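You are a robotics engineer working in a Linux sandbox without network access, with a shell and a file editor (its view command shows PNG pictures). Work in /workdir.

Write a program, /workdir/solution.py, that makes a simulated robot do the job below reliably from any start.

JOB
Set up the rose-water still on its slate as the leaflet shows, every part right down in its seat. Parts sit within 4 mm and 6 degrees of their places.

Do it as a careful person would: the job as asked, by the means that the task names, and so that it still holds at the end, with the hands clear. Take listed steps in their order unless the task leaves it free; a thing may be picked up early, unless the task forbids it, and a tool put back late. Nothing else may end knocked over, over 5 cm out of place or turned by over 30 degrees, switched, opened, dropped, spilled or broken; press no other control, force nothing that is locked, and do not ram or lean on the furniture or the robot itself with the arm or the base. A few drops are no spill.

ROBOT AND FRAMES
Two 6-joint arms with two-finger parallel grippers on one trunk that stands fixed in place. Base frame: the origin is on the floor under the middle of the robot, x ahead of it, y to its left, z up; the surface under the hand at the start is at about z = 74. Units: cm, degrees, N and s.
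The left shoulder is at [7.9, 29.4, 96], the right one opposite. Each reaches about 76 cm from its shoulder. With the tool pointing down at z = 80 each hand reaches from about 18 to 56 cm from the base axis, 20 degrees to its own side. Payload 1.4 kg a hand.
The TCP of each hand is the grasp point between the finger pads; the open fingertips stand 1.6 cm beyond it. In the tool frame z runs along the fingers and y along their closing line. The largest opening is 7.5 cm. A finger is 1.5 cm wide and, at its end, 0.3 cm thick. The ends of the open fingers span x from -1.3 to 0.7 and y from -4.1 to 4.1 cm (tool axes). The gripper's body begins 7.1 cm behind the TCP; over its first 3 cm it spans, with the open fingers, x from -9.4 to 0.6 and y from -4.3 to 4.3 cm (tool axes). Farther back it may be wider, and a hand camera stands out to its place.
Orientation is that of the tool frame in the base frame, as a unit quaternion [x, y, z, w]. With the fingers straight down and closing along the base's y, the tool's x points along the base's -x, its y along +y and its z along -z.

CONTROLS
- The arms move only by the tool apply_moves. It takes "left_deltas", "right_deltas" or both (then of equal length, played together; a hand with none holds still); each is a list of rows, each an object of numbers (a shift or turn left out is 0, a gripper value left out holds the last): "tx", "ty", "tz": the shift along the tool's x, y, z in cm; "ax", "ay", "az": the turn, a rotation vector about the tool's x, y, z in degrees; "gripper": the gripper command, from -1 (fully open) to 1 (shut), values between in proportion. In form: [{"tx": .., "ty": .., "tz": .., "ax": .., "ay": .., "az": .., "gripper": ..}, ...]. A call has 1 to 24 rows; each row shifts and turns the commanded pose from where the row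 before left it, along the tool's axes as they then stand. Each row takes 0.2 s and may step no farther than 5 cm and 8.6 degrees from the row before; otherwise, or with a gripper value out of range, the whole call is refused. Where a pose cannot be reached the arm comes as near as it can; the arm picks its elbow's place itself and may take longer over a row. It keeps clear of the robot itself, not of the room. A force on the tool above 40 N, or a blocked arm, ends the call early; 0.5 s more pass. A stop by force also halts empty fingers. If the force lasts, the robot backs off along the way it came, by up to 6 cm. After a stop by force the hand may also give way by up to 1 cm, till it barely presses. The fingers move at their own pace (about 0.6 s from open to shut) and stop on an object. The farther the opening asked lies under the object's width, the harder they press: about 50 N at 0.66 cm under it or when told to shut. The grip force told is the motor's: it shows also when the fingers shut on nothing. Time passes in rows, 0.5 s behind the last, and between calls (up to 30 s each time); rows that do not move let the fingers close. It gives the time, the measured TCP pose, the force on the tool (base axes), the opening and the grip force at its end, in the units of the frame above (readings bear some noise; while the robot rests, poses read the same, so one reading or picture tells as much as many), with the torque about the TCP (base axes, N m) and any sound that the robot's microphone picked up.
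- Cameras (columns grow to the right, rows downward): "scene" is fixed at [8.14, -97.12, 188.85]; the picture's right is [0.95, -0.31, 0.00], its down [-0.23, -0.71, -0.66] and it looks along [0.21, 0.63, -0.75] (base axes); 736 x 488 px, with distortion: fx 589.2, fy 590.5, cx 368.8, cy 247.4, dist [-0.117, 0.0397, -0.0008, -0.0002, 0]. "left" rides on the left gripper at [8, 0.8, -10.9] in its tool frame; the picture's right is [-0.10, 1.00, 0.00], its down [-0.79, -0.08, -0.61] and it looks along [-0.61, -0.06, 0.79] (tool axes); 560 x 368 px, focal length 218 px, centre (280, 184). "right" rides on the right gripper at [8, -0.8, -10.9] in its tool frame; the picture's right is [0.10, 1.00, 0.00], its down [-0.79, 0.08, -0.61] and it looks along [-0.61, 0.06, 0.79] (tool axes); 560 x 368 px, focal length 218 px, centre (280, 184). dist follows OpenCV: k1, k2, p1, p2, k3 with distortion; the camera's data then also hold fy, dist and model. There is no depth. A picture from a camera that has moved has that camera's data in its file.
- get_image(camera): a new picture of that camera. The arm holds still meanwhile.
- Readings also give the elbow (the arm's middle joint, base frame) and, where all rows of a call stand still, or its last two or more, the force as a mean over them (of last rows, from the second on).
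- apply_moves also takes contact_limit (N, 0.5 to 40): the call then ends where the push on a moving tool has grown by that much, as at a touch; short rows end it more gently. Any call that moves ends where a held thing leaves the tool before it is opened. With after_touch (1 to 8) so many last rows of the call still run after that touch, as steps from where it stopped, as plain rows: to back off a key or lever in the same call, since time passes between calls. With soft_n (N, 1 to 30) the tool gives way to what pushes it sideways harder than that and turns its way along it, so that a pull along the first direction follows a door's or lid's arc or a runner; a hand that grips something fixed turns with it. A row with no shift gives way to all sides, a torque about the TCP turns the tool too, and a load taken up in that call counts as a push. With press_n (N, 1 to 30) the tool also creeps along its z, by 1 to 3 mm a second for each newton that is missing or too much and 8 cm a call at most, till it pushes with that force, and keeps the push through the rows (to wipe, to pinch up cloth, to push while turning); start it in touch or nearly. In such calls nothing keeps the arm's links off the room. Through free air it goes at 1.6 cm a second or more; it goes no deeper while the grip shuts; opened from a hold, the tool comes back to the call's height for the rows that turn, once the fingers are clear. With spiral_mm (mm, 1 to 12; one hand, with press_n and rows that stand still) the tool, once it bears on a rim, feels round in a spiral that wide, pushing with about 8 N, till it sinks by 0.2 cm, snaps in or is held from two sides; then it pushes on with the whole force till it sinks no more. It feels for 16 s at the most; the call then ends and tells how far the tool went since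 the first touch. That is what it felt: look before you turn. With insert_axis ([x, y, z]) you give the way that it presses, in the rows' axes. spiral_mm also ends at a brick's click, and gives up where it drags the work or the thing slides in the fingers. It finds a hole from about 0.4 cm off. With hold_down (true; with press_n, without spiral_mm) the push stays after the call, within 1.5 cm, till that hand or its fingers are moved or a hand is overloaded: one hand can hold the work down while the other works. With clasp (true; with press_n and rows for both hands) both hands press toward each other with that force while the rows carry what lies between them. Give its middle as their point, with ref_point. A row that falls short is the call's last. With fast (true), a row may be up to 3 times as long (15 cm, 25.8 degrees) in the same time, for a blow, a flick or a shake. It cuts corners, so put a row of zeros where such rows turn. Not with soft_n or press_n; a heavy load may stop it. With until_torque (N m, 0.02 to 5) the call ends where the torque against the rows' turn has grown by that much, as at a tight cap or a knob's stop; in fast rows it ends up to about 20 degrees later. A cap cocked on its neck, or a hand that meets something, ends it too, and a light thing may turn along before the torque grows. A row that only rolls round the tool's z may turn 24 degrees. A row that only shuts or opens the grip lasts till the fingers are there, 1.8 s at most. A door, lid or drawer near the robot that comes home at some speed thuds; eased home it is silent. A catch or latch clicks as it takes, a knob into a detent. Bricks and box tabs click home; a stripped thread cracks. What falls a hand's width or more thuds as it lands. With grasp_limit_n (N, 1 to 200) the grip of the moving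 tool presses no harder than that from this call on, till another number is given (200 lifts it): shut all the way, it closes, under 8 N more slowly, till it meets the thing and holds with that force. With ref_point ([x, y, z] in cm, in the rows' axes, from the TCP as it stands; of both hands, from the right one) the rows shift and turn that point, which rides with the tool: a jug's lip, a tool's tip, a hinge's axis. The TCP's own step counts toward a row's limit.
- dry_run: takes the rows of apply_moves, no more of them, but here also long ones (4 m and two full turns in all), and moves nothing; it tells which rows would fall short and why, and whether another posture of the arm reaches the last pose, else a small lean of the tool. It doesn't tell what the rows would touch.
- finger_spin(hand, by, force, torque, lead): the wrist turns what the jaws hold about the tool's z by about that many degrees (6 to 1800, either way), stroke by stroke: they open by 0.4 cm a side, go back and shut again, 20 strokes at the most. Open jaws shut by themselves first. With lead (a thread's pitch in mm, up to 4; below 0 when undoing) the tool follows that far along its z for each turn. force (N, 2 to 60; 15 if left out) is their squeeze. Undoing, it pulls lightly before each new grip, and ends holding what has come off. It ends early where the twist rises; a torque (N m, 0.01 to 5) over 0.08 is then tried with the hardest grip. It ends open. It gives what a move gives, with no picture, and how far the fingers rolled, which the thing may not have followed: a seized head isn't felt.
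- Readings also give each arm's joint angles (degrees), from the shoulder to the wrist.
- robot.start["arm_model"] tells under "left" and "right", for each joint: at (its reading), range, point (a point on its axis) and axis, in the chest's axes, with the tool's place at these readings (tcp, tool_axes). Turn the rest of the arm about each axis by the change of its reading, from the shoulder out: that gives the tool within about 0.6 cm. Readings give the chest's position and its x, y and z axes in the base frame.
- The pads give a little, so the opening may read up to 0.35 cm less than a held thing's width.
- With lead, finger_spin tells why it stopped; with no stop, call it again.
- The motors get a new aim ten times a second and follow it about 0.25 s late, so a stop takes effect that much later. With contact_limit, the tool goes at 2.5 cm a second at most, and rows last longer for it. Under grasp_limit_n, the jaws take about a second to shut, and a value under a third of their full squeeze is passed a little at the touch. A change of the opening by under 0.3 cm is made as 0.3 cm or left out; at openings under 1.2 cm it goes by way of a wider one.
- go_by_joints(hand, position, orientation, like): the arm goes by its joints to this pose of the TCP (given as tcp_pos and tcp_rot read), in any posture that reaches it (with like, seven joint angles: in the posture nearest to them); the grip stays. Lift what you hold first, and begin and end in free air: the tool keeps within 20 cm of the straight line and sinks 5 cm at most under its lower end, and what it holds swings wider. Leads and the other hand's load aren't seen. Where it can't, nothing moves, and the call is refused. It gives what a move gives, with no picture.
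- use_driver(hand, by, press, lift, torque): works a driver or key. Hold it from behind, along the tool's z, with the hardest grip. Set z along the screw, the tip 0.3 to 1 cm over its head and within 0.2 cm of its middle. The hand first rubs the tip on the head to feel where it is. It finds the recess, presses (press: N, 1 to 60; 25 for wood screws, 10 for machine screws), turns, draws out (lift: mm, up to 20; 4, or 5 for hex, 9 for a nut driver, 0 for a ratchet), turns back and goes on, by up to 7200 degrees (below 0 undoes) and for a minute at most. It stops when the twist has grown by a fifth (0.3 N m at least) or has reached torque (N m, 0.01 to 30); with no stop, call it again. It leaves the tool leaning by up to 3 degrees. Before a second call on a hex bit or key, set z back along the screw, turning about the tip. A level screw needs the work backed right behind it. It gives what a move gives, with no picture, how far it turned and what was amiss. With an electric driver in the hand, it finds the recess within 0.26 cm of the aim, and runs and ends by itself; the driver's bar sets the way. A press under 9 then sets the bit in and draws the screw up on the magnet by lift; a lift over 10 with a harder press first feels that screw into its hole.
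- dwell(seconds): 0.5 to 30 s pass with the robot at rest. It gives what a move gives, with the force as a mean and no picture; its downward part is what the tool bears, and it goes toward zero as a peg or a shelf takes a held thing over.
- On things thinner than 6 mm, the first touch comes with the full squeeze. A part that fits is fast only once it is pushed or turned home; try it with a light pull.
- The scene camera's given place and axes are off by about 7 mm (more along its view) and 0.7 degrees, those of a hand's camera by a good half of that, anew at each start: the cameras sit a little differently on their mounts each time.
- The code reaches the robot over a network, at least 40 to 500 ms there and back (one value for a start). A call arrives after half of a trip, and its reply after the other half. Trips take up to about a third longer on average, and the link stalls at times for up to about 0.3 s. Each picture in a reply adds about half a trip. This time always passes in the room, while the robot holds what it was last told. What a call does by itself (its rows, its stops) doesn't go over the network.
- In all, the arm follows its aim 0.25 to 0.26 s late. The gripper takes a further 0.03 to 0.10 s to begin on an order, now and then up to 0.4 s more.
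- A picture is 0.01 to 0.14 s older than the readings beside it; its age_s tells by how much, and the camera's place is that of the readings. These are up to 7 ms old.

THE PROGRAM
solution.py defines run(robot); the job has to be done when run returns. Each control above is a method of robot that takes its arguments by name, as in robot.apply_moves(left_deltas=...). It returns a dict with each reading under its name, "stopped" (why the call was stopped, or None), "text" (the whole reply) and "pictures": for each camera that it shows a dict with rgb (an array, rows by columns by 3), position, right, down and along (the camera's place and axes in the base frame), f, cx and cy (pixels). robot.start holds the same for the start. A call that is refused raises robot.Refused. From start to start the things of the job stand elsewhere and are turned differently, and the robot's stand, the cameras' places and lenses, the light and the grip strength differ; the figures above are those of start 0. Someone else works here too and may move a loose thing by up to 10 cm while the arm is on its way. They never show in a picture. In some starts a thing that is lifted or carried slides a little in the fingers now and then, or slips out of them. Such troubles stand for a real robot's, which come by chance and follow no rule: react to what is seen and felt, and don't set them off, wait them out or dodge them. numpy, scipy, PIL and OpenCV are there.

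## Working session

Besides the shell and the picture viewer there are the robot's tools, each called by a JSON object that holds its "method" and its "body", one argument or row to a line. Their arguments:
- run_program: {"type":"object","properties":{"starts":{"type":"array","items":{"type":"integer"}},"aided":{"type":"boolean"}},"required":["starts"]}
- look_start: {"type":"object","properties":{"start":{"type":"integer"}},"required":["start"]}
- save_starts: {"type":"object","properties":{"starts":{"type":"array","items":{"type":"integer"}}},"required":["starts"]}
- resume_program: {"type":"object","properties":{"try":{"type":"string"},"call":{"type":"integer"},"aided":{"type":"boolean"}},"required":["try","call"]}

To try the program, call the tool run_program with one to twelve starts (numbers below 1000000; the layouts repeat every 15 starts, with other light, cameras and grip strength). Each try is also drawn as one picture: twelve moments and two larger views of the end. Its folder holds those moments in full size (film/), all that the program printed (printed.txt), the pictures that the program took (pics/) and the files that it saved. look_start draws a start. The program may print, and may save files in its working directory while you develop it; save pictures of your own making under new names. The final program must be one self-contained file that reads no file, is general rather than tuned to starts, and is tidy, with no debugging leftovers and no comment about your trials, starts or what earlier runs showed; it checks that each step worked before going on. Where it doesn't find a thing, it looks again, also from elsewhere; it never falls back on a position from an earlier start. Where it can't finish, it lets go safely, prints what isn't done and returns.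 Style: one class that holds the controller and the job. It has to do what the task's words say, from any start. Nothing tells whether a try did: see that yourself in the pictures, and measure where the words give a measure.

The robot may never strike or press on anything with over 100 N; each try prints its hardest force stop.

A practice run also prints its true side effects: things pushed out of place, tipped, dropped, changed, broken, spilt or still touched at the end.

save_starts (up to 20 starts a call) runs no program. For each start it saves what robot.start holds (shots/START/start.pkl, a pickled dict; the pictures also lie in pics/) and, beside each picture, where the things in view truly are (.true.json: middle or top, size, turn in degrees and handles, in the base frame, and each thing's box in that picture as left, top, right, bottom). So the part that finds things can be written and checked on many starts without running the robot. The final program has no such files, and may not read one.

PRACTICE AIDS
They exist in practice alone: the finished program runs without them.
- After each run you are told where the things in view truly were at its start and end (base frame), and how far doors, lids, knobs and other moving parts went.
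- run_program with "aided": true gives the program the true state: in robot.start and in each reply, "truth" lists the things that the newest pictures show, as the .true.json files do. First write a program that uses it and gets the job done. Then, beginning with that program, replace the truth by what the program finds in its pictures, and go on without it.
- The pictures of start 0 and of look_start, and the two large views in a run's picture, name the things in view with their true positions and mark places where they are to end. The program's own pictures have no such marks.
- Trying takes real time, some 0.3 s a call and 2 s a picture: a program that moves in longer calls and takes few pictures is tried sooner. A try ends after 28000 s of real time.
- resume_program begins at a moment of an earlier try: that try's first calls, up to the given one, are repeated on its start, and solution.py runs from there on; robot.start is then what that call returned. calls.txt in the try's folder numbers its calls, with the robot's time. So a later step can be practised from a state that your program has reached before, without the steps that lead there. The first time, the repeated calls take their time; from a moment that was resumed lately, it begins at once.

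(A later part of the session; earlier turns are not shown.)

```bash
cd /workdir && ls && wc -l src/*.py
```

```text
__pycache__
ba.py
build.py
calib.py
cams005.pkl
colours.pkl
dev.py
devjob.py
devrun.py
ed.py
ex1.py
exlib.py
geo.py
guard.pkl
kin.py
lay.py
models0.py
models1.py
o1.txt
o2.txt
old
pics
pl.py
poses005.pkl
runs
shots
sm.py
solution.py
src
start0
still.py
t1.out
t1.py
t10.py
t11.py
t12.py
t13.py
t14.py
t15.py
t16.py
t17.py
t18.py
t19.py
t2.py
t20.py
t21.py
t22.py
t23.py
t24.py
t25.py
t26.py
t27.py
t28.py
t29.py
t3.py
t30.py
t31.py
t32.py
t33.py
t34.py
t35.py
t4.py
t5.py
t6.py
t7.py
t8.py
t9.py
v
vw.py
   231 src/a_geo.py
    84 src/b_models.py
    86 src/c_arm.py
   234 src/d_image.py
   107 src/e_grips.py
   146 src/f_class.py
   178 src/g_see.py
   284 src/h_find.py
   287 src/i_plan.py
   100 src/j_move.py
   212 src/k_job.py
     3 src/z_run.py
  1952 total
```

```bash
cd /workdir && cat src/a_geo.py src/b_models.py
```

```text
"""Sets up the rose-water still on its slate in the order of the leaflet.

Every part has a small solid model. The hand cameras' pictures are matched against the models' edges, and one
Kalman filter keeps both the parts' poses and the arms' own errors. A planner picks grasps and paths that keep
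clear of everything seen. Each part is lined up over its seat under both cameras, lowered, let go and checked.
Units are cm and degrees; twists hold cm and radians.
"""
from contextlib import suppress
from types import SimpleNamespace as Record

import cv2
import numpy as np
from scipy.linalg import block_diag
from scipy.ndimage import maximum_filter, maximum_filter1d
from scipy.sparse.csgraph import dijkstra
from scipy.spatial import ConvexHull, cKDTree
from scipy.spatial.transform import Rotation

X, Y, Z = np.eye(3)
inv, norm = np.linalg.inv, np.linalg.norm


# ---------------------------------------------------------------------------------------------------- poses

def unit(v):
    v = np.asarray(v, float)
    return v / np.maximum(norm(v, axis=-1, keepdims=True), 1e-12)


def skew(v):
    return np.cross(np.eye(3), v)


def turn(axis, degrees):
    """The rotation about an axis, or one for each angle of an array."""
    K, a = skew(unit(axis)), np.radians(degrees)[..., None, None]
    return np.eye(3) + np.sin(a) * K + (1 - np.cos(a)) * (K @ K)


def pose(p=(0, 0, 0), R=np.eye(3)):
    p, R = np.asarray(p, float), np.asarray(R)
    T = np.zeros(np.broadcast_shapes(p.shape[:-1], R.shape[:-2]) + (4, 4))
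    T[..., :3, :3], T[..., :3, 3], T[..., 3, 3] = R, p, 1
    return T


def spin(degrees):
    return pose(R=turn(Z, degrees))


def carry(T, points):
    return np.asarray(points, float) @ np.swapaxes(T[..., :3, :3], -1, -2) + T[..., None, :3, 3]


def twist(v, pivot=np.zeros(3)):
    R = Rotation.from_rotvec(v[..., 3:]).as_matrix()
    return pose(v[..., :3] + pivot - R @ pivot, R)


def untwist(T):
    return np.r_[T[:3, 3], Rotation.from_matrix(T[:3, :3]).as_rotvec()]


def adjoint(T):
    R = T[:3, :3]
    return np.block([[R, skew(T[:3, 3]) @ R], [np.zeros((3, 3)), R]])


def angle(a, b):
    return np.degrees(np.arccos(np.clip((unit(a) * unit(b)).sum(-1), -1, 1)))


def grid(*axes):
    return np.stack(np.meshgrid(*axes, indexing='ij'), -1).reshape(-1, len(axes))


def ring(count):
    a = (np.arange(count) + 0.5) * 2 * np.pi / count
    return np.c_[np.cos(a), np.sin(a), np.zeros(count)]


def spread(points, spacing):
    """Indices of a subset of the points that lie about so far apart."""
    return np.unique(np.floor(points / spacing).astype(int), axis=0, return_index=True)[1]


# --------------------------------------------------------------------------------------------------- solids

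def segment_distance(points, a, b):
    d = b - a
    length2 = (d * d).sum(1)
    along = points @ d.T - (a * d).sum(1)
    t = np.clip(along / length2, 0, 1)
    square = (points ** 2).sum(1)[:, None] - 2 * points @ a.T + (a * a).sum(1) - t * (2 * along - t * length2)
    return np.sqrt(np.maximum(square.min(1), 0))


def lathe(paint, profile, at=(0, 0, 0)):
    """A turned solid; the profile lists radius, height, radius, height ... with the outer side going up."""
    a = np.reshape(np.array(profile, float), (-1, 2))
    b, at = np.roll(a, -1, 0), np.array(at, float)
    real = (a[:, 0] > 0) | (b[:, 0] > 0)
    normal = unit((b - a)[:, ::-1] * [1, -1])
    sharp = (normal * np.roll(normal, 1, 0)).sum(1) < 0.85
    creases, hoops, skin = [], [], []
    for i in np.flatnonzero(real):
        if sharp[i] and a[i, 0] > 0:
            c = ring(int(14 + 14 * a[i, 0]))
            creases.append(np.c_[at + c * a[i, 0] + Z * a[i, 1], np.cross(Z, c)])
        j = (i + 1) % len(a)
        first = normal[i] if sharp[i] else unit(normal[i] + normal[i - 1])
        last = normal[i] if sharp[j] else unit(normal[i] + normal[j])
        count = int(norm(b[i] - a[i]) / 0.25 + 0.7)
        for k in range(count):
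            t = (k + 0.5) / count
            (r, z), n = a[i] + t * (b[i] - a[i]), unit(first + t * (last - first))
            if n[0] > 0.05:
                hoops.append(np.r_[at + Z * z, Z, r, n])
            if k % 2 == 0:
                c = ring(int(5 + 11 * r))
                skin.append(np.c_[at + c * r + Z * z, c * n[0] + Z * n[1]])
    step, low = 0.025, np.array([0, a[:, 1].min() - 1.5])
    size = ((a.max(0) + 1.5 - low) / step).astype(int)
    q = low + (grid(*map(np.arange, size)) + 0.5) * step
    slope = (b[:, 0] - a[:, 0]) / np.where(a[:, 1] == b[:, 1], 1, b[:, 1] - a[:, 1])
    crossed = ((a[:, 1] > q[:, 1:]) != (b[:, 1] > q[:, 1:])) & (q[:, :1] < a[:, 0] + (q[:, 1:] - a[:, 1]) * slope)
    table = (segment_distance(q, a[real], b[real]) * (1 - 2 * (crossed.sum(1) % 2))).reshape(size)

    def distance(points):
        r, z = np.hypot(points[:, 0] - at[0], points[:, 1] - at[1]) / step, (points[:, 2] - at[2] - low[1]) / step
        i, j = np.minimum(r, size[0] - 1), np.clip(z, 0, size[1] - 1)
        near, beyond = table[i.astype(int), j.astype(int)], np.hypot(r - i, z - j) * step
        return np.where(beyond > 0, np.sqrt(near ** 2 + beyond * (beyond + 2.9)), near)

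    return Record(paint=paint, creases=creases, hoops=hoops, skin=skin, distance=distance)


def tube(paint, radius, path):
    """A round bar along a path."""
    path = np.reshape(np.array(path, float), (-1, 3))
    run = np.r_[0, np.cumsum(norm(np.diff(path, axis=0), axis=1))]
    centres = np.array([np.interp(np.arange(0.15, run[-1], 0.35), run, c) for c in path.T]).T
    axes = unit(np.gradient(centres, axis=0))
    u = unit(np.cross(axes, [0.61, 0.53, 0.59]))
    normals = [(c * u + s * np.cross(axes, u))[::2] for c, s, _ in ring(6)]
    return Record(paint=paint, creases=[], hoops=[np.r_[c, a, radius, 1, 0] for c, a in zip(centres, axes)],
                  skin=[np.c_[centres[::2] + radius * n, n] for n in normals],
                  distance=lambda points: segment_distance(points, path[:-1], path[1:]) - radius)


def block(paint, corners):
    """The convex solid round the corners."""
    corners = np.reshape(np.array(corners, float), (-1, 3))
    hull = ConvexHull(corners)
    planes = hull.equations
    creases, skin = [], []
    for i, face in enumerate(hull.simplices):
        for k, j in enumerate(hull.neighbors[i]):
            if j > i and planes[i, :3] @ planes[j, :3] < 0.9:
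                a, b = corners[np.delete(face, k)]
                count = int(norm(b - a) ** 0.75 / 0.3) + 1
                t = (np.arange(count)[:, None] + 0.5) / count
                creases.append(np.c_[a + t * (b - a), np.tile(unit(b - a), (count, 1))])
        a, b, c = corners[face]
        count = int(norm(np.cross(b - a, c - a)) ** 0.9) + 1
        w = (np.arange(1, count + 1)[:, None] * [0.7549, 0.5698] + 0.5) % 1
        w = np.where(w.sum(1, keepdims=True) > 1, 1 - w, w)
        skin.append(np.c_[a + w @ [b - a, c - a], np.tile(planes[i, :3], (count, 1))])
    planes = np.unique(planes.round(6), axis=0)
    low, high = corners.min(0), corners.max(0)

    def distance(points):
        d = (points @ planes[:, :3].T + planes[:, 3]).max(1)
        return np.where(d > 0, np.maximum(d, norm(points - np.clip(points, low, high), axis=1)), d)

    return Record(paint=paint, creases=creases, hoops=[], skin=skin, distance=distance)


def box(paint, *spans):
    return block(paint, grid(*spans))


def solid(*pieces):
    """Joins pieces into one body with its sharp edges, smooth hoops, surface points and distance function."""
    def distance(points):
        return np.min([p.distance(points) for p in pieces], axis=0)

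    def gather(field, width):
        rows = [np.vstack(getattr(p, field) + [np.zeros((0, width))]) for p in pieces]
        return np.vstack(rows), np.repeat([p.paint for p in pieces], [len(r) for r in rows])

    creases, hoops, (skin, paint) = gather('creases', 6)[0], gather('hoops', 9)[0], gather('skin', 6)
    outer = distance(skin[:, :3] + 0.05 * skin[:, 3:]) > 0
    cloud = np.vstack([creases[:, :3], skin[outer, :3]])
    low, high = cloud.min(0), cloud.max(0)
    shells = [np.vstack(p.creases + p.skin)[:, :3] for p in pieces]
    return Record(creases=creases, hoops=hoops, skin=skin[outer], paint=paint[outer], distance=distance, cloud=cloud,
                  shells=[points[ConvexHull(points).vertices] for points in shells],
                  low=low, high=high, centre=(low + high) / 2, radius=norm(cloud - (low + high) / 2, axis=1).max())


def outline(body, eye):
    """Points and tangents of the edges that a body could show to an eye given in the body's frame."""
    centre, axis, r, nr, nz = np.split(body.hoops, [3, 6, 7, 8], axis=1)
    height = ((eye - centre) * axis).sum(1, keepdims=True)
    out = eye - centre - height * axis
    cos = (r - nz * height / nr) / np.maximum(norm(out, axis=1, keepdims=True), 1e-6)
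    rows = [body.creases]
    for side in (1, -1):
        radial = cos * unit(out) + side * np.sqrt(np.maximum(1 - cos ** 2, 0)) * np.cross(axis, unit(out))
        points = centre + r * radial
        rows.append(np.c_[points, unit(np.cross(nr * radial + nz * axis, points - eye))][abs(cos[:, 0]) < 1])
    return np.vstack(rows)


def blocked(body, eye, points, margin=0.0):
    """Whether the body, grown by the margin, stands between each point and the eye (all in the body's frame)."""
    far = norm(eye - points, axis=1)
    ray = (eye - points) / far[:, None] + 1e-9
    a, b = (body.low - margin - 0.1 - points) / ray, (body.high + margin + 0.1 - points) / ray
    t, end = np.maximum(np.minimum(a, b).max(1), 0.1), np.minimum(np.maximum(a, b).min(1), far)
    hit = np.zeros(len(points), bool)
    live = np.flatnonzero(t < end)
    while len(live):
        d = body.distance(points[live] + t[live, None] * ray[live]) - margin
        hit[live] = d < -0.02
        t[live] += np.maximum(d, 0.08)
        live = live[~hit[live] & (t[live] < end[live])]
    return hit


# ------------------------------------------------------------------------------------------------ the things

TABLE = 74.0
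SLATE, SOCKETS, STEPPED, DRILLED, LEAFLET = 'slate base', (90, 210, 330), 'stepped rest', 'drilled rest', 'leaflet'
BURNER, BOTTLE, WICK, CONE = 'spirit burner', 'receiving bottle', 'wick holder', 'steel drip cone'
STOVE, TRIPOD, BOILER, POT = 'black stove ring', 'black tripod', 'copper boiler', 'cooler pot'
SIEVE, COIL, COLUMN, HELMET = 'petal sieve', 'cooling coil', 'petal column', 'copper helmet'
PIPE, DIAL = 'vapour pipe', 'dial thermometer'


def make_leaflet():
    """The leaning card and the space behind it; only its face is matched with pictures."""
    wedge = solid(block('white', [(x, y, z) for x in (-21.05, 21.05) for y, z in ((0, 0), (13.9, 26.3), (19, 0))]))
    wedge.creases = wedge.creases[wedge.creases[:, 1] < 0.1 + wedge.creases[:, 2] * 13.9 / 26.3]
    wedge.skin = wedge.skin[wedge.skin[:, 4] < -0.5]
    return wedge


def make_bodies():
    """The solid of each thing, standing upright on its origin."""
    turns = np.linspace(0, 4, 57)
    helix = np.c_[3.35 * np.cos(2 * np.pi * turns), 3.35 * np.sin(2 * np.pi * turns), 3.7 + 1.025 * turns]
    feet = [turn(Z, a) @ X * 4.7 for a in SOCKETS]
    return {
        SLATE: solid(
            box('slate', (-14.95, 14.95), (-7.45, 7.45), (0.4, 1.8)),
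            *[lathe('brass', [r, 1.8, r + 0.3, 1.8, r + 0.3, 2.27, r, 2.27], x * X)
              for r, x in ((5.55, -7.5), (2.8, -7.5), (2.0, 8.5))],
            *[lathe('brass', [.42, 1.8, .8, 1.8, .8, 2.6, .66, 2.6, .42, 2.33], f + 8.5 * X) for f in feet]),
        LEAFLET: make_leaflet(),
        STOVE: solid(lathe('black', [5.15, 0, 5.38, 0, 5.38, 7.75, 5.5, 7.75, 5.5, 8, 5.15, 8])),
        TRIPOD: solid(
            lathe('black', [3.4, 10.8, 5.2, 10.8, 5.2, 11.3, 4.6, 11.3, 4.6, 11.8, 4.3, 11.8, 4.3, 11.3, 3.4, 11.3]),
            *[lathe('black', [0, 0, .32, 0, .32, 10.8, 0, 10.8], f) for f in feet]),
        BOILER: solid(
            lathe('copper', [0, 0, 4.95, 0, 4.95, .8, 5.8, .85, 5.95, 1.3, 6.05, 2.8, 5.85, 4.5, 5.5, 5.55, 5.1, 6,
                             4.4, 6.45, 2.95, 7.1, 2.95, 8.8, 2.7, 8.8, 2.7, 7, 2.25, 7, 2.25, 6.7, 0, 6.7]),
            *[tube('brass', .22, [s * 5.6, -1.4, 4.75, s * 8.05, -1.4, 5.8, s * 8.05, 1.4, 5.8, s * 5.6, 1.4, 4.75])
              for s in (1, -1)]),
        POT: solid(lathe('copper', [.52, 0, 4.12, 0, 4.12, 7.4, 4.2, 7.4, 4.2, 7.6, 3.95, 7.6, 3.95, .3, 1.12, .3,
                                    1.12, 1.4, .72, 1.4, .52, 1.1])),
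        DRILLED: solid(box('wood', (-12.25, 12.25), (-3.5, 3.5), (0, 3.4))),
        STEPPED: solid(box('wood', (-10.2, 10.2), (-2.4, 2.4), (0, 1.8)),
                       box('wood', (-10.2, -5.8), (-2.4, 2.4), (0, 6.8))),
        PIPE: solid(
            lathe('copper', [0, 5, .5, 5, .5, 6.2, .65, 6.2, .65, 10.1, .38, 10.1, .3, 9.9, .3, 8, 0, 8], -8 * X),
            lathe('brass', [0, 6.2, .95, 6.2, .95, 6.55, 0, 6.55], -8 * X),
            tube('copper', .57, [-7.4, 0, 7.66, -4, 0, 8, 6.6, 0, 5.4, 7.6, 0, 4.7, 8, 0, 3.55, 8, 0, 1.75]),
            lathe('brass', [0, 1.2, .95, 1.2, .95, 1.55, 0, 1.55], 8 * X),
            lathe('copper', [0, 0, .5, 0, .5, 1.2, 0, 1.2], 8 * X)),
        HELMET: solid(lathe('copper', [0, 0, 2.6, 0, 2.6, .8, 3.05, .8, 3.05, 1, 2.85, 1, 3.4, 1.8, 3.6, 2.3, 3.6, 2.75,
                                       3.4, 3.3, 2.85, 4.1, 2, 4.7, .95, 5.2, .95, 6.8, .77, 6.8, .62, 6.6, .62, 5.2,
                                       0, 5.2])),
        COLUMN: solid(lathe('copper', [2.35, 0, 2.6, 0, 2.6, .8, 3.05, .8, 3.05, 1, 2.87, 1, 2.87, 5.6, 2.97, 5.6,
                                       2.97, 5.8, 2.68, 5.8, 2.68, 1, 2.35, 1])),
        COIL: solid(
            lathe('copper', [0, 0, .43, 0, .43, 2.6, 0, 2.6]),
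            lathe('brass', [0, 2.6, 1, 2.6, 1, 3.2, 0, 3.2]),
            tube('copper', .35, np.vstack([[0.6, 0, 3.05], helix, [0.6, 0, 8.95]])),
            lathe('brass', [0, 8.9, .65, 8.9, .95, 9.4, .95, 11.8, .78, 11.8, .63, 11.6, .63, 10, 0, 10])),
        BURNER: solid(lathe('brass', [0, 0, 2.7, 0, 2.7, 2.1, 2.55, 2.3, 1.2, 2.6, 1.2, 3.2, .9, 3.2, .78, 3.05,
                                      .78, 2, 0, 2])),
        SIEVE: solid(lathe('copper', [0, 0, 2.6, 0, 2.6, .25, 0, .25]),
                     lathe('brass', [0, .25, .35, .25, .35, 1.55, .6, 1.55, .6, 2.7, .52, 2.8, 0, 2.8])),
        BOTTLE: solid(lathe('glass', [0, 0, 1.88, 0, 1.88, 4.25, .92, 5.4, .92, 6.6, .65, 6.6, .65, 4.5, 0, 4.5])),
        DIAL: solid(lathe('steel', [0, 0, .2, .2, .2, 1.5, .5, 1.5, .5, 2.1, 1.75, 2.1, 1.75, 3.05, 0, 3.05]),
                    lathe('white', [0, 3, 1.62, 3, 1.62, 3.1, 0, 3.1])),
        CONE: solid(lathe('steel', [0, 0, .45, 0, .45, 1.8, 1, 1.8, 1, 2, 2, 3, 2, 3.8, 1.88, 3.8, 1.88, 3.1,
                                    .27, 1.9, 0, 1.9])),
        WICK: solid(lathe('brass', [0, 0, .65, 0, .65, 1, 1.1, 1, 1.1, 1.85, .4, 1.85, .4, 2.3, 0, 2.3]),
                    lathe('white', [0, 2.3, .33, 2.3, .33, 2.9, 0, 2.9])),
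    }


def make_finger(side):
    """One finger in the tool's frame, with its pad at y = 0."""
    cuts = [[(x, side * y, z) for x in across for y in through] for z, across, through in (
        (1.58, (0, .6), (-.08, .21)), (1, (-.67, .68), (-.06, .28)), (-1.3, (-2.92, .68), (.05, .71)),
        (-6.1, (-7.1, .72), (.34, 2.65)))]
    finger = solid(*[block('black', a + b) for a, b in zip(cuts, cuts[1:])])
    finger.creases = finger.creases[(abs(finger.creases[:, 5]) > 0.1) | (finger.creases[:, 2] > 1.5)]
    return finger
```

```bash
cd /workdir && cat src/e_grips.py
```

```text
# --------------------------------------------------------------------------------------------- seats and grips

def step(part, base, x, z, clear, *mouths, turns=0):
    """A part sits at x, z on its base, comes down from clear above that, and enters a mouth at each further height.

    A part that isn't free to face any way has so many turns that are alike.
    """
    return Record(part=part, base=base, seat=pose([x, 0, z]), clear=clear, mouths=mouths, turns=turns)


STEPS = {s.part: s for s in (
    step(BURNER, SLATE, -7.5, 1.96, 3, 0.5), step(BOTTLE, SLATE, 8.5, 1.9, 3.5, 0.5),
    step(WICK, BURNER, 0, 2.12, 3.5, 1.0), step(CONE, BOTTLE, 0, 4.75, 4.3, 1.8),
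    step(STOVE, SLATE, -7.5, 1.89, 7.5, 0.5), step(TRIPOD, SLATE, 8.5, 1.82, 11, 0.8, turns=3),
    step(BOILER, STOVE, 0, 7.0, 3.5, 1.0, turns=2), step(POT, TRIPOD, 0, 11.32, 3, 0.55),
    step(SIEVE, BOILER, 0, 7.0, 4.3, 1.8), step(COIL, POT, 0, -1.3, 11, 5.5, 2.4),
    step(COLUMN, BOILER, 0, 8.0, 4, 0.8), step(HELMET, COLUMN, 0, 5.02, 3.3, 0.8),
    step(PIPE, HELMET, 8, 0.6, 3.5, 1.2, turns=1), step(DIAL, PIPE, -8, 8.54, 3.7, 1.5))}
PUSH, RUBS = 1.0, (0.17, 0.33)

# For things that aren't round: the turn after which they look alike, and the turns that colours can't tell apart.
UNROUND = {SLATE: (360, [0, 180]), LEAFLET: (360, [0]), STEPPED: (360, [0, 180]), DRILLED: (180, [0]), PIPE: (360, [0]),
           BOILER: (180, np.arange(0, 180, 15)), TRIPOD: (120, np.arange(0, 120, 10)), COIL: (90, np.arange(0, 360, 45))}
ROUNDS = [(LEAFLET, STOVE, TRIPOD), (DRILLED, STEPPED, BOILER, POT), (PIPE, HELMET, COLUMN, COIL, BURNER, BOTTLE),
          (SIEVE, CONE, DIAL, WICK)]
# Where a hand goes to look over the table: heading, distance, height, pitch and the heading that it looks toward.
SURVEY = [(22, 28, 102, 12), (30, 39, 97, 28, -38), (2, 42, 100, 18), (-22, 36, 98, 26, 35), (-28, 38, 102, 24),
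          (-45, 30, 102, 12), (-5, 25, 101, 5)]
STANDS = [(PIPE, STEPPED, pose(0.6 * Z)), (WICK, DRILLED, pose([9.75, 0, 2.4])), (WICK, DRILLED, pose([-9.75, 0, 2.4]))]

# Where a part can be held: a frame whose z runs along what is pinched, how far aside the pads meet, their gap.
HOLDS = {
    BURNER: [(pose(1.7 * Z), 0, 5.4)], BOTTLE: [(pose(3.2 * Z), 0, 3.76), (pose(6.05 * Z), 0, 1.84)],
    WICK: [(pose(z * Z), 0, 2.2) for z in (1.6, 1.85)], CONE: [(pose(3.4 * Z), 0, 4)],
    STOVE: [(pose(7 * Z), side * 5.3, 0.3) for side in (1, -1)],
    TRIPOD: [(pose(11.1 * Z), side * 4.3, 1.8) for side in (1, -1)],
    BOILER: [(pose(8.2 * Z), 0, 5.9)], POT: [(pose(6.6 * Z), side * 4.05, 0.22) for side in (1, -1)],
    SIEVE: [(pose(2.25 * Z), 0, 1.2)], COIL: [(pose(10.8 * Z), 0, 1.9), (pose(1.3 * Z), 0, 0.86)],
    COLUMN: [(pose(z * Z), 0, gap) for z, gap in ((3.5, 5.74), (5, 5.74), (5.6, 5.94))],
    HELMET: [(pose(6.1 * Z), 0, 1.9)],
    PIPE: [(pose([-8, 0, 9.3]), 0, 1.3), (pose([8, 0, 2.7]), 0, 1.14), (pose([0, 0, 7.02], turn(Y, 103.8)), 0, 1.14)],
    DIAL: [(pose(2.6 * Z), 0, 3.5)]}
SQUEEZE = {BOTTLE: 32, CONE: 22, DIAL: 25, WICK: 35, SIEVE: 35}
WEIGHTS = {STOVE: 1.9, TRIPOD: 1.1, BOILER: 1.7, POT: 0.9, COIL: 0.8, COLUMN: 0.5, HELMET: 0.6, BURNER: 0.5}
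TIPPY = (COIL, CONE, DIAL)
SPINS, APPROACH, LIFT = 36, 5.5, 4
ALL_ROUND = spin(np.arange(SPINS)[:, None] * 360 / SPINS)


def make_grips(name, body):
    """The hand's poses in a part's frame, by spin and kind, with their costs and each kind's gap between the pads."""
    pitches = np.arange(-172, 181, 8) if name in (PIPE, COIL) else np.r_[-170:-100:10, -100:100:5, 100:181:10]
    depths = [(0, 0, 0), (0, 0.6, 0.2), (0.25, 1.1, 0.7)] + [(0.3, 1.35, 2)] * (name == COLUMN)
    kinds = [(frame, pose(aside * Y, tool_turn(0, pitch)) @ pose([-x, 0, -z]), gap, cost)
             for frame, aside, gap in HOLDS[name] for pitch in pitches for x, z, cost in depths]
    frames, local, gaps, costs = map(np.array, zip(*kinds))
    hands, balls = frames @ ALL_ROUND @ local, np.array([hand_balls(0, opening(gap)) for gap in gaps])
    room = np.array([body.distance(carry(T, balls[..., :3]).reshape(-1, 3)).reshape(len(gaps), -1) for T in hands])
    clear = ((room - balls[..., 3]) / balls[..., 4]).min(-1) > 0.2
    some = clear.any(0)
    return Record(name=name, T=hands[:, some], gap=gaps[some], cost=np.where(clear, costs, np.inf)[:, some])


def middle(thing, T):
    return carry(T, [thing.body.centre])[0]


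def opening(gap, spare=3.0):
    return np.minimum(gap + spare, 7.5)


def resting_poses(name, body, doubt=0.0):
    """The poses in which a part lies still on a flat top at z = 0, with some doubt as to where its weight is."""
    if name == PIPE:
        return [pose(0.8 * Z, turn(X, side)) for side in (90, -90)]
    r, z = np.hypot(*body.cloud[:, :2].T), body.cloud[:, 2]
    outlines = np.r_[np.c_[r, z], np.c_[-r, z]].round(2)
    hull, weight = ConvexHull(outlines), np.array([0, body.skin[:, 2].mean()])
    poses = {0: np.eye(4)}
    for (a, b), (nr, nz, offset) in zip(outlines[hull.simplices], hull.equations):
        if nr > -0.01 and -doubt < (weight - a) @ unit(b - a) < norm(b - a) + doubt and norm(b - a) > 1 - doubt:
            tilt = np.degrees(np.arctan2(abs(nr), -nz))
            poses.setdefault(round(tilt / 6), pose(-offset * Z, turn(Y, tilt)))
    return list(poses.values())


def stances(name, body):
    """The poses in which a part may be left on a flat top, each with its cost and whether it will stay so."""
    rests = [(T, 1.5 if T[2, 2] < 0.99 else 6 * (name in TIPPY), True) for T in resting_poses(name, body)
             if T[2, 2] > -0.99 and (T[2, 2] < 0.99 or name not in (COIL, DIAL))]
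    if name == PIPE:
        for lean in (25, 45, 65, 115, 140):
            for R in turn(X, np.array([lean, -lean])) @ turn(Y, -17):
                rests.append((pose(-(body.cloud @ R[2]).min() * Z, R), abs(lean - 90) / 30, False))
    return [(spin(a) @ pose(-carry(T, [body.centre])[0] * [1, 1, 0]) @ T, cost, steady) for T, cost, steady in rests
            for a in (np.arange(0, 360, 30) if T[2, 2] < 0.99 or STEPS[name].turns else [0])]


def box_distance(points, low, high):
    return norm(points - np.clip(points, low, high), axis=-1)


def ball_distance(points, balls):
    square = (points ** 2).sum(1)[:, None] - 2 * points @ balls[:, :3].T + (balls[:, :3] ** 2).sum(1)
    return (np.sqrt(np.maximum(square, 0)) - balls[:, 3]).min(1)
```

```bash
cd /workdir && cat src/i_plan.py
```

```text
    # ----------------------------------------------------------------------------------------------- planning

    def balls(self, arm, q, width, held=None):
        """The balls of an arm in the base frame, for one posture or many; those of a held thing come last."""
        T, joints, _ = self.posture(arm, q)
        sets = [hand_balls(arm.side, width)]
        if held is not None:
            points = held.body.cloud[spread(held.body.cloud, 1.1)]
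            sets.append(np.c_[carry(held.T, points), np.tile([0.15, 0.6], (len(points), 1))])
        sets = [np.concatenate([carry(T, b[:, :3]), np.broadcast_to(b[:, 3:], q.shape[:-1] + (len(b), 2))], -1)
                for b in sets]
        return np.concatenate([sets[0], link_balls(joints)] + sets[1:], -2)

    def world(self, *without):
        """The poses of the things that stand free, but for those named."""
        return {name: t.T for name, t in self.things.items() if t.T is not None and not t.holder and name not in without}

    def free_space(self, points, world, others=None, table=TABLE):
        """How far points are from the table, the robot's beam, the things of a world and some other balls."""
        flat = points.reshape(-1, 3)
        d = np.minimum(np.where(flat[:, 0] > 25, flat[:, 2] - table, box_distance(flat, [25, -99, 0], [200, 99, table])),
                       box_distance(flat, [-30, -45, 0], [15, 45, 91]))
        low, high = flat.min(0), flat.max(0)
        for name, T in world.items():
            body = self.things[name].body
            if box_distance(carry(T, [body.centre])[0], low, high) < body.radius + 9:
                local = carry(inv(T), flat)
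                bound = box_distance(local, body.low, body.high)
                near = bound < np.minimum(d, 8)
                bound[near] = body.distance(local[near])
                d = np.minimum(d, bound)
        if others is not None:
            near = box_distance(flat, others[:, :3].min(0), others[:, :3].max(0)) < 20
            d[near] = np.minimum(d[near], ball_distance(flat[near], others))
        return d.reshape(points.shape[:-1])

    def gaps(self, arm, q, width, world, held=None, others=None):
        """For postures q the gap round each ball of the arm, and the balls."""
        balls = self.balls(arm, q, width, held)
        gaps = self.free_space(balls[..., :3], world, None if others is None else others + ARMS_APART) - balls[..., 3]
        for link in (ARM_BALLS - 3, ARM_BALLS - 2, ARM_BALLS - 1):
            own = norm(balls[..., :3] - balls[..., link, None, :3], axis=-1) - balls[..., 3] - 4
            own[..., HAND_BALLS:ARM_BALLS] = np.inf
            gaps = np.minimum(gaps, own)
        return gaps, balls

    def headroom(self):
        """The height up to which a missing thing may reach."""
        return TABLE + max([min(2 * thing.body.radius + 1, 12) for thing in self.missing()], default=0)

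    def other_balls(self, arm):
        other = self.other(arm)
        balls = self.balls(other, other.q, other.width, other.held)
        return balls[np.r_[0:FINGER_BALLS:5, FINGER_BALLS:ARM_BALLS, ARM_BALLS:len(balls):4]]

    def tightness(self, arm, T, width, world):
        """The cost of putting the hand at the poses T with these openings; inf where it can't go."""
        q = self.joints_for(arm, T)
        cost = np.where(np.isfinite(strain(q)), 0.0, np.inf)
        for w in np.unique(width):
            some = np.isfinite(cost) & (width == w)
            if some.any():
                gaps, balls = self.gaps(arm, q[some], w, world)
                worst = (gaps / balls[..., 4]).min(-1)
                cost[some] = np.where(worst > 0.2, 5 * np.maximum(1 - worst, 0) ** 2 + np.maximum(1 - worst / 3, 0), np.inf)
        return cost

    def reach_costs(self, arm, grips, T, rise, wanted=True):
        """The cost of each grip on a part at T for the arm's joints alone, there and so much higher."""
        hands = T @ grips.T
        cost = np.full(hands.shape[:2], np.inf)
        up, half = hands[..., 2, :], opening(grips.gap) / 2
        lowest = np.min([up @ [x, 0, z, 1] - abs(up[..., 1]) * y - room for x, y, z, room in (
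            (8.6, 0, -11.7, 1.6), (0, 4, -8.5, 1.6), (0.6, half, 1.55, 0), (0, half, 1.55, 0), (0.7, half + 2.5, -6, 0))], 0)
        some = wanted & np.isfinite(grips.cost) & (up[..., 2] < 0.3) & (lowest > TABLE)
        some &= (hands[..., :2, 2] * (hands[..., :2, 3] - arm.root[:2])).sum(-1) > -28
        cost[some] = sum(strain(self.joints_for(arm, pose(h * Z) @ hands[some])) for h in (0, rise)) / 2
        return cost + ((angle(hands[..., :3, 2], -Z) - 38) / 45) ** 2 + grips.cost / 2

    def grip_costs(self, arm, grips, T, rise, world, wanted=True):
        """The full cost of each grip on a part at T, and the way by which the open hand comes and goes."""
        name, cost = grips.name, self.reach_costs(arm, grips, T, rise, wanted)
        ways = np.zeros(cost.shape + (3,))
        width = np.broadcast_to(opening(grips.gap), cost.shape)
        hands, without, within = T @ grips.T, {k: v for k, v in world.items() if k != name}, {**world, name: T}
        shut = np.broadcast_to(grips.gap, cost.shape)
        for lift, gap, things, share in ((0, width, within, 1), (0, shut, without, 0.5),
                                         (rise / 2, shut, without, 0.3), (rise, shut, without, 0.3)):
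            some = np.isfinite(cost)
            cost[some] += share * self.tightness(arm, pose(lift * Z) @ hands[some], gap[some], things)
        some = np.isfinite(cost)
        options = np.array([unit(up * Z - back * hands[some][:, :3, 2]) for up, back in ((0, 1), (1, 1.001), (1, 0))])
        tight = np.array([np.max([self.tightness(arm, pose(far * way) @ hands[some], width[some], within) * share
                                  for far, share in ((1, 1), (2.5, 1), (APPROACH, 2))], axis=0) for way in options])
        cost[some] += tight.min(0) / 2
        ways[some] = options[tight.argmin(0), np.arange(some.sum())]
        return cost, ways

    def fold(self, name, cost):
        """The least of the costs of grips that are alike by the part's symmetry."""
        return cost.reshape(STEPS[name].turns or SPINS, -1, cost.shape[1]).min(0)

    def transfer(self, name, source, target, world):
        """The best way to carry a part in one grip between two places, each a pose and the rise needed there."""
        best, grips, copies = None, self.things[name].grips, STEPS[name].turns or SPINS
        for arm in self.arms:
            usable = np.isfinite(sum(self.fold(name, self.reach_costs(arm, grips, *end)) for end in (source, target)))
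            ends = []
            for end in (source, target):
                ends.append(self.grip_costs(arm, grips, *end, world, np.tile(usable, (copies, 1))))
                usable = usable & np.isfinite(self.fold(name, ends[-1][0]))
            total = sum(self.fold(name, cost) for cost, _ in ends)
            if total.min() < (best.cost if best else np.inf):
                first, kind = np.unravel_index(total.argmin(), total.shape)
                cost, ways = ends[0]
                take = min(range(first, SPINS, len(total)), key=lambda i: cost[i, kind])
                best = Record(arm=arm, cost=total.min(), grip=grips.T[take, kind], gap=grips.gap[kind],
                              way=ways[take, kind], rise=source[1], target=target, staged=False)
        return best

    def delivery(self, thing, T, rise):
        """How a thing, as it sits in the hand, is best turned at the pose T, and the open hand's way out; or None."""
        spins = ALL_ROUND[::SPINS // (STEPS[thing.name].turns or SPINS)]
        grips = Record(name=thing.name, T=spins @ inv(thing.T), gap=np.array([thing.gap]), cost=0)
        cost, ways = self.grip_costs(thing.holder, grips, T, rise, self.world())
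        return Record(spin=spins[cost.argmin(), 0], exit=ways[cost.argmin(), 0]) if np.isfinite(cost.min()) else None

    def seat_pose(self, name):
        """Where a part is to end: on its base as that stands, or will stand, and in line with the slate."""
        def under(base):
            return self.things[base].T if base == SLATE or base in self.seated else self.seat_pose(base)

        R = self.things[SLATE].T[:3, :3]
        if name == PIPE:
            a, b = carry(under(HELMET), [6.8 * Z])[0], carry(under(COIL), [11.8 * Z])[0]
            x = unit(b - a + 5 * R[:, 2])
            y = unit(np.cross(R[:, 2], x))
            return pose((a + b) / 2 - 3.7 * R[:, 2], np.c_[x, y, np.cross(x, y)])
        base, seat, mouth = under(STEPS[name].base), STEPS[name].seat, STEPS[name].mouths[-1]
        return pose(carry(base, [seat[:3, 3] + mouth * Z])[0] - mouth * R[:, 2], R)

    def world_before(self, name):
        """The poses of the free things as they will be when it is a part's turn."""
        earlier = list(STEPS)[:list(STEPS).index(name)]
        return {**self.world(), **{part: self.seat_pose(part) for part in earlier if part not in self.seated}}

    def spots(self, thing, *worlds):
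        """Poses for leaving a part at roomy places on the table, each with a cost."""
        cells = CELLS[(self.inland > thing.body.radius + 4) & (CELLS[:, 0] < 64) & (CELLS[:, :2] % 2 == 0).all(1)]
        room = np.min([self.free_space(cells + h * Z, {k: T for k, T in world.items() if k != thing.name}, table=0)
                       for h in (1, 6, 11) for world in worlds], axis=0) - thing.body.radius
        costs = np.maximum(6 - room, 0) / 2 + norm(cells - self.place(thing)[:3, 3], axis=1) / 60
        order = [i for i in np.argsort(costs) if room[i] > 1.5]
        order = [order[k] for k in sorted(spread(cells[order], 8))[:24]]
        return [Record(T=pose(cells[i]) @ T, cost=2.5 + costs[i] + cost, steady=steady)
                for T, cost, steady in stances(thing.name, thing.body) for i in order]

    def staging(self, thing, now, later):
        """The best first move of a part, in the world now, on a way by up to three spots to its seat later."""
        def costs(T, rise, *worlds):
            each = [sum(self.grip_costs(arm, thing.grips, T, rise, world)[0] for world in worlds) / len(worlds)
                    if worlds else self.reach_costs(arm, thing.grips, T, rise) + 1 for arm in self.arms]
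            row = np.ravel([self.fold(thing.name, cost) for cost in each])
            return np.flatnonzero(np.isfinite(row)), row[np.isfinite(row)], len(row)

        def joined(holding):
            """For each spot the least sum of a grip's cost there and its given cost."""
            return np.array([(holding[grips] + cost).min(initial=np.inf) for grips, cost, _ in rows])

        def merged(rows, extras):
            """For each grip the least of its costs in some rows, each with an extra."""
            holding = np.full(rows[0][2], np.inf)
            for (grips, cost, _), extra in zip(rows, extras):
                holding[grips] = np.minimum(holding[grips], cost + extra)
            return holding

        source, spots = (thing.T, self.rise(thing)), self.spots(thing, now, later)
        first = merged([costs(*source, now)], [0])
        last = merged([costs(self.seat_pose(thing.name), STEPS[thing.name].clear, later)], [0])
        if not spots or np.isinf(first.min() + last.min()):
            return None
        rows, checked = [costs(spot.T, LIFT) for spot in spots], set()
        tolls, steady, side = np.array([(spot.cost, spot.steady, spot.T[2, 1] > 0) for spot in spots]).T
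        while len(checked) < 60:
            holding = last
            for _ in range(3):
                onward = np.where(steady, joined(holding), np.inf)
                fallen = [onward[side == k].min(initial=np.inf) + 4 for k in (0, 1)]
                onward = np.where(steady, onward, np.take(fallen, side.astype(int))) + tolls
                holding = np.minimum(last, merged(rows, onward))
            totals = joined(first) + onward
            if len(checked) > 12 and min(totals[list(checked)]) < totals.min() + 3:
                totals[[i not in checked for i in range(len(spots))]] = np.inf
            best = totals.argmin()
            if np.isinf(totals[best]):
                return None
            if best in checked:
                plan = self.transfer(thing.name, source, (spots[best].T, LIFT), now)
                plan.total, plan.staged = totals[best], True
                return plan
            rows[best] = costs(spots[best].T, LIFT, *([now] if later is now else [now, later]))
            checked.add(best)
        return None

    def rise(self, thing):
        """How far a part has to be lifted straight up from where it is."""
        off = (thing.T - self.seat_pose(thing.name))[:3, 3]
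        return max(LIFT, STEPS[thing.name].clear - off[2]) if norm(off[:2]) < 3 else LIFT

    def route(self, arm, goal):
        """Postures, one for each row, that take the arm to the goal clear of everything; None if there are none."""
        world, others = self.world(), self.other_balls(arm)
        nodes = [arm.q, goal]
        for T in self.posture(arm, np.array(nodes))[0]:
            inward = unit((arm.root - T[:3, 3]) * [1, 1, 0])
            shifts = grid([0, 4, 9, 16, 26], [0, 7, 15, 25])[1:] @ [Z, inward]
            nodes += list(self.joints_for(arm, pose(np.vstack([shifts, -7 * T[:3, 2], -14 * T[:3, 2]])) @ T))
            nodes += list(self.joints_for(arm, np.array([
                pose(arm.root + turn(Z, a) @ [r, 0, z], tool_turn(a, angle(T[:3, 2], -Z)))
                for a in (-35, 0, 35) for r, z in ((27, 2), (36, 16))])))
        nodes = np.array([q for i, q in enumerate(nodes) if i < 2 or np.isfinite(strain(q))])
        gaps, balls = self.gaps(arm, nodes, arm.width, world, arm.held, others)
        room = gaps.min(1)
        keep = (room > 1) | (np.arange(len(nodes)) < 2)
        nodes, marks = nodes[keep], balls[keep][:, [0, HAND_BALLS - 3, HAND_BALLS], :3]
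        lengths = norm(marks[:, None] - marks, axis=-1).max(-1) + 0.1 * abs(nodes[:, None] - nodes).max(-1)
        costs, tried = lengths * 1.4 + 3, {}
        for attempt in range(150):
            if attempt == 45:
                costs = np.array([[c if (i, j) in tried else 4 * c for j, c in enumerate(row)] for i, row in enumerate(costs)])
            before = dijkstra(np.where(np.isfinite(costs), costs, 0), indices=0, return_predecessors=True)[1]
            chain = [1]
            while chain[0] > 0:
                chain.insert(0, before[chain[0]])
            if chain[0] < 0:
                return None
            legs = list(zip(chain, chain[1:]))
            if all(leg in tried for leg in legs):
                return self.pace(arm, *map(np.concatenate, zip(*[tried[leg] for leg in legs])))
            for i, j in set(legs) - set(tried):
                t = np.linspace(0, 1, int(lengths[i, j] / 1.2) + 3)
                path = nodes[i] + t[:, None] * (nodes[j] - nodes[i])
                gaps, balls = self.gaps(arm, path, arm.width, world, arm.held, others)
                gap, least = gaps.min(1), np.ones(len(t))
                for end, away in ((0, t), (1, 1 - t)):
                    if end in (i, j):
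                        least = np.minimum(least, room[end] - 0.15 + 0.06 * away * lengths[i, j])
                low = (balls[..., 2] - balls[..., 3]).min(1)
                toll = 1 + 12 * np.maximum(1 - gap / 4, 0) ** 2 + 0.6 * (low < TABLE + 14) + 8 * (low < self.headroom())
                costs[i, j] = lengths[i, j] * toll.mean() + 3 if (gap >= least).all() else np.inf
                tried[i, j] = path, gap
        return None

    def pace(self, arm, path, gap):
        """Spaces postures along a path for rows: slow where room is short and toward both ends."""
        T = forward(arm, path)[0]
        shift = norm(np.diff(T[:, :3, 3], axis=0), axis=1)
        swing = np.degrees(Rotation.from_matrix((inv(T[:-1]) @ T[1:])[:, :3, :3]).magnitude())
        run = np.cumsum(np.maximum(shift, swing * 0.55))
        speed = np.clip(np.minimum(0.8 * gap[1:], 0.9 + 0.35 * np.minimum(run, run[-1] - run)), 0.8, 3.2)
        rows = np.r_[0, np.cumsum(np.diff(run, prepend=0) / speed + 1e-6)]
        at = np.linspace(0, rows[-1], int(rows[-1]) + 2)[1:]
        return np.array([np.interp(at, rows, q) for q in path.T]).T

    def viewpoints(self, arm, target, elevations, distances, others, across=None):
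        """Postures from which the camera has a free look at a point, best first; best across the given direction."""
        world = self.world()
        heading, elevation, far, aside = grid(np.arange(-120, 121, 12), elevations, distances, [-25, 0, 25]).T
        R = tool_turn(heading + aside, 90 - elevation - 15)
        rays = tool_turn(heading, 90 - elevation)[..., 2]
        eyes = target - far[:, None] * rays
        q = self.joints_for(arm, pose(eyes - R @ arm.mount[:3, 3], R))
        cost = strain(q) + far / 12 + abs(aside) / 100 + abs(elevation - elevations[0]) / 40
        if across is not None:
            cost += 3 * (unit(rays[:, :2]) @ unit(across[:2])) ** 2
        some = np.argsort(cost)[:min(np.isfinite(cost).sum(), 260)]
        q, cost = q[some], cost[some]
        if not len(q):
            return q
        gaps, balls = self.gaps(arm, q, 0.5, world, others=others)
        room = np.where(balls[..., 2] > self.headroom(), gaps, 0).min(1)
        line = target + np.linspace(0.14, 1, 14)[:, None] * (eyes[some, None] - target)
        beside = {name: T for name, T in world.items() if norm(T[:2, 3] - target[:2]) > 2}
        sight = self.free_space(line, beside, others).min(1)
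        cost += np.where(room > 2.5, np.maximum(5 - room, 0) / 2, np.inf) + 1.2 * np.maximum(2 - sight, 0)
        return q[np.argsort(cost)[:np.isfinite(cost).sum()]]
```

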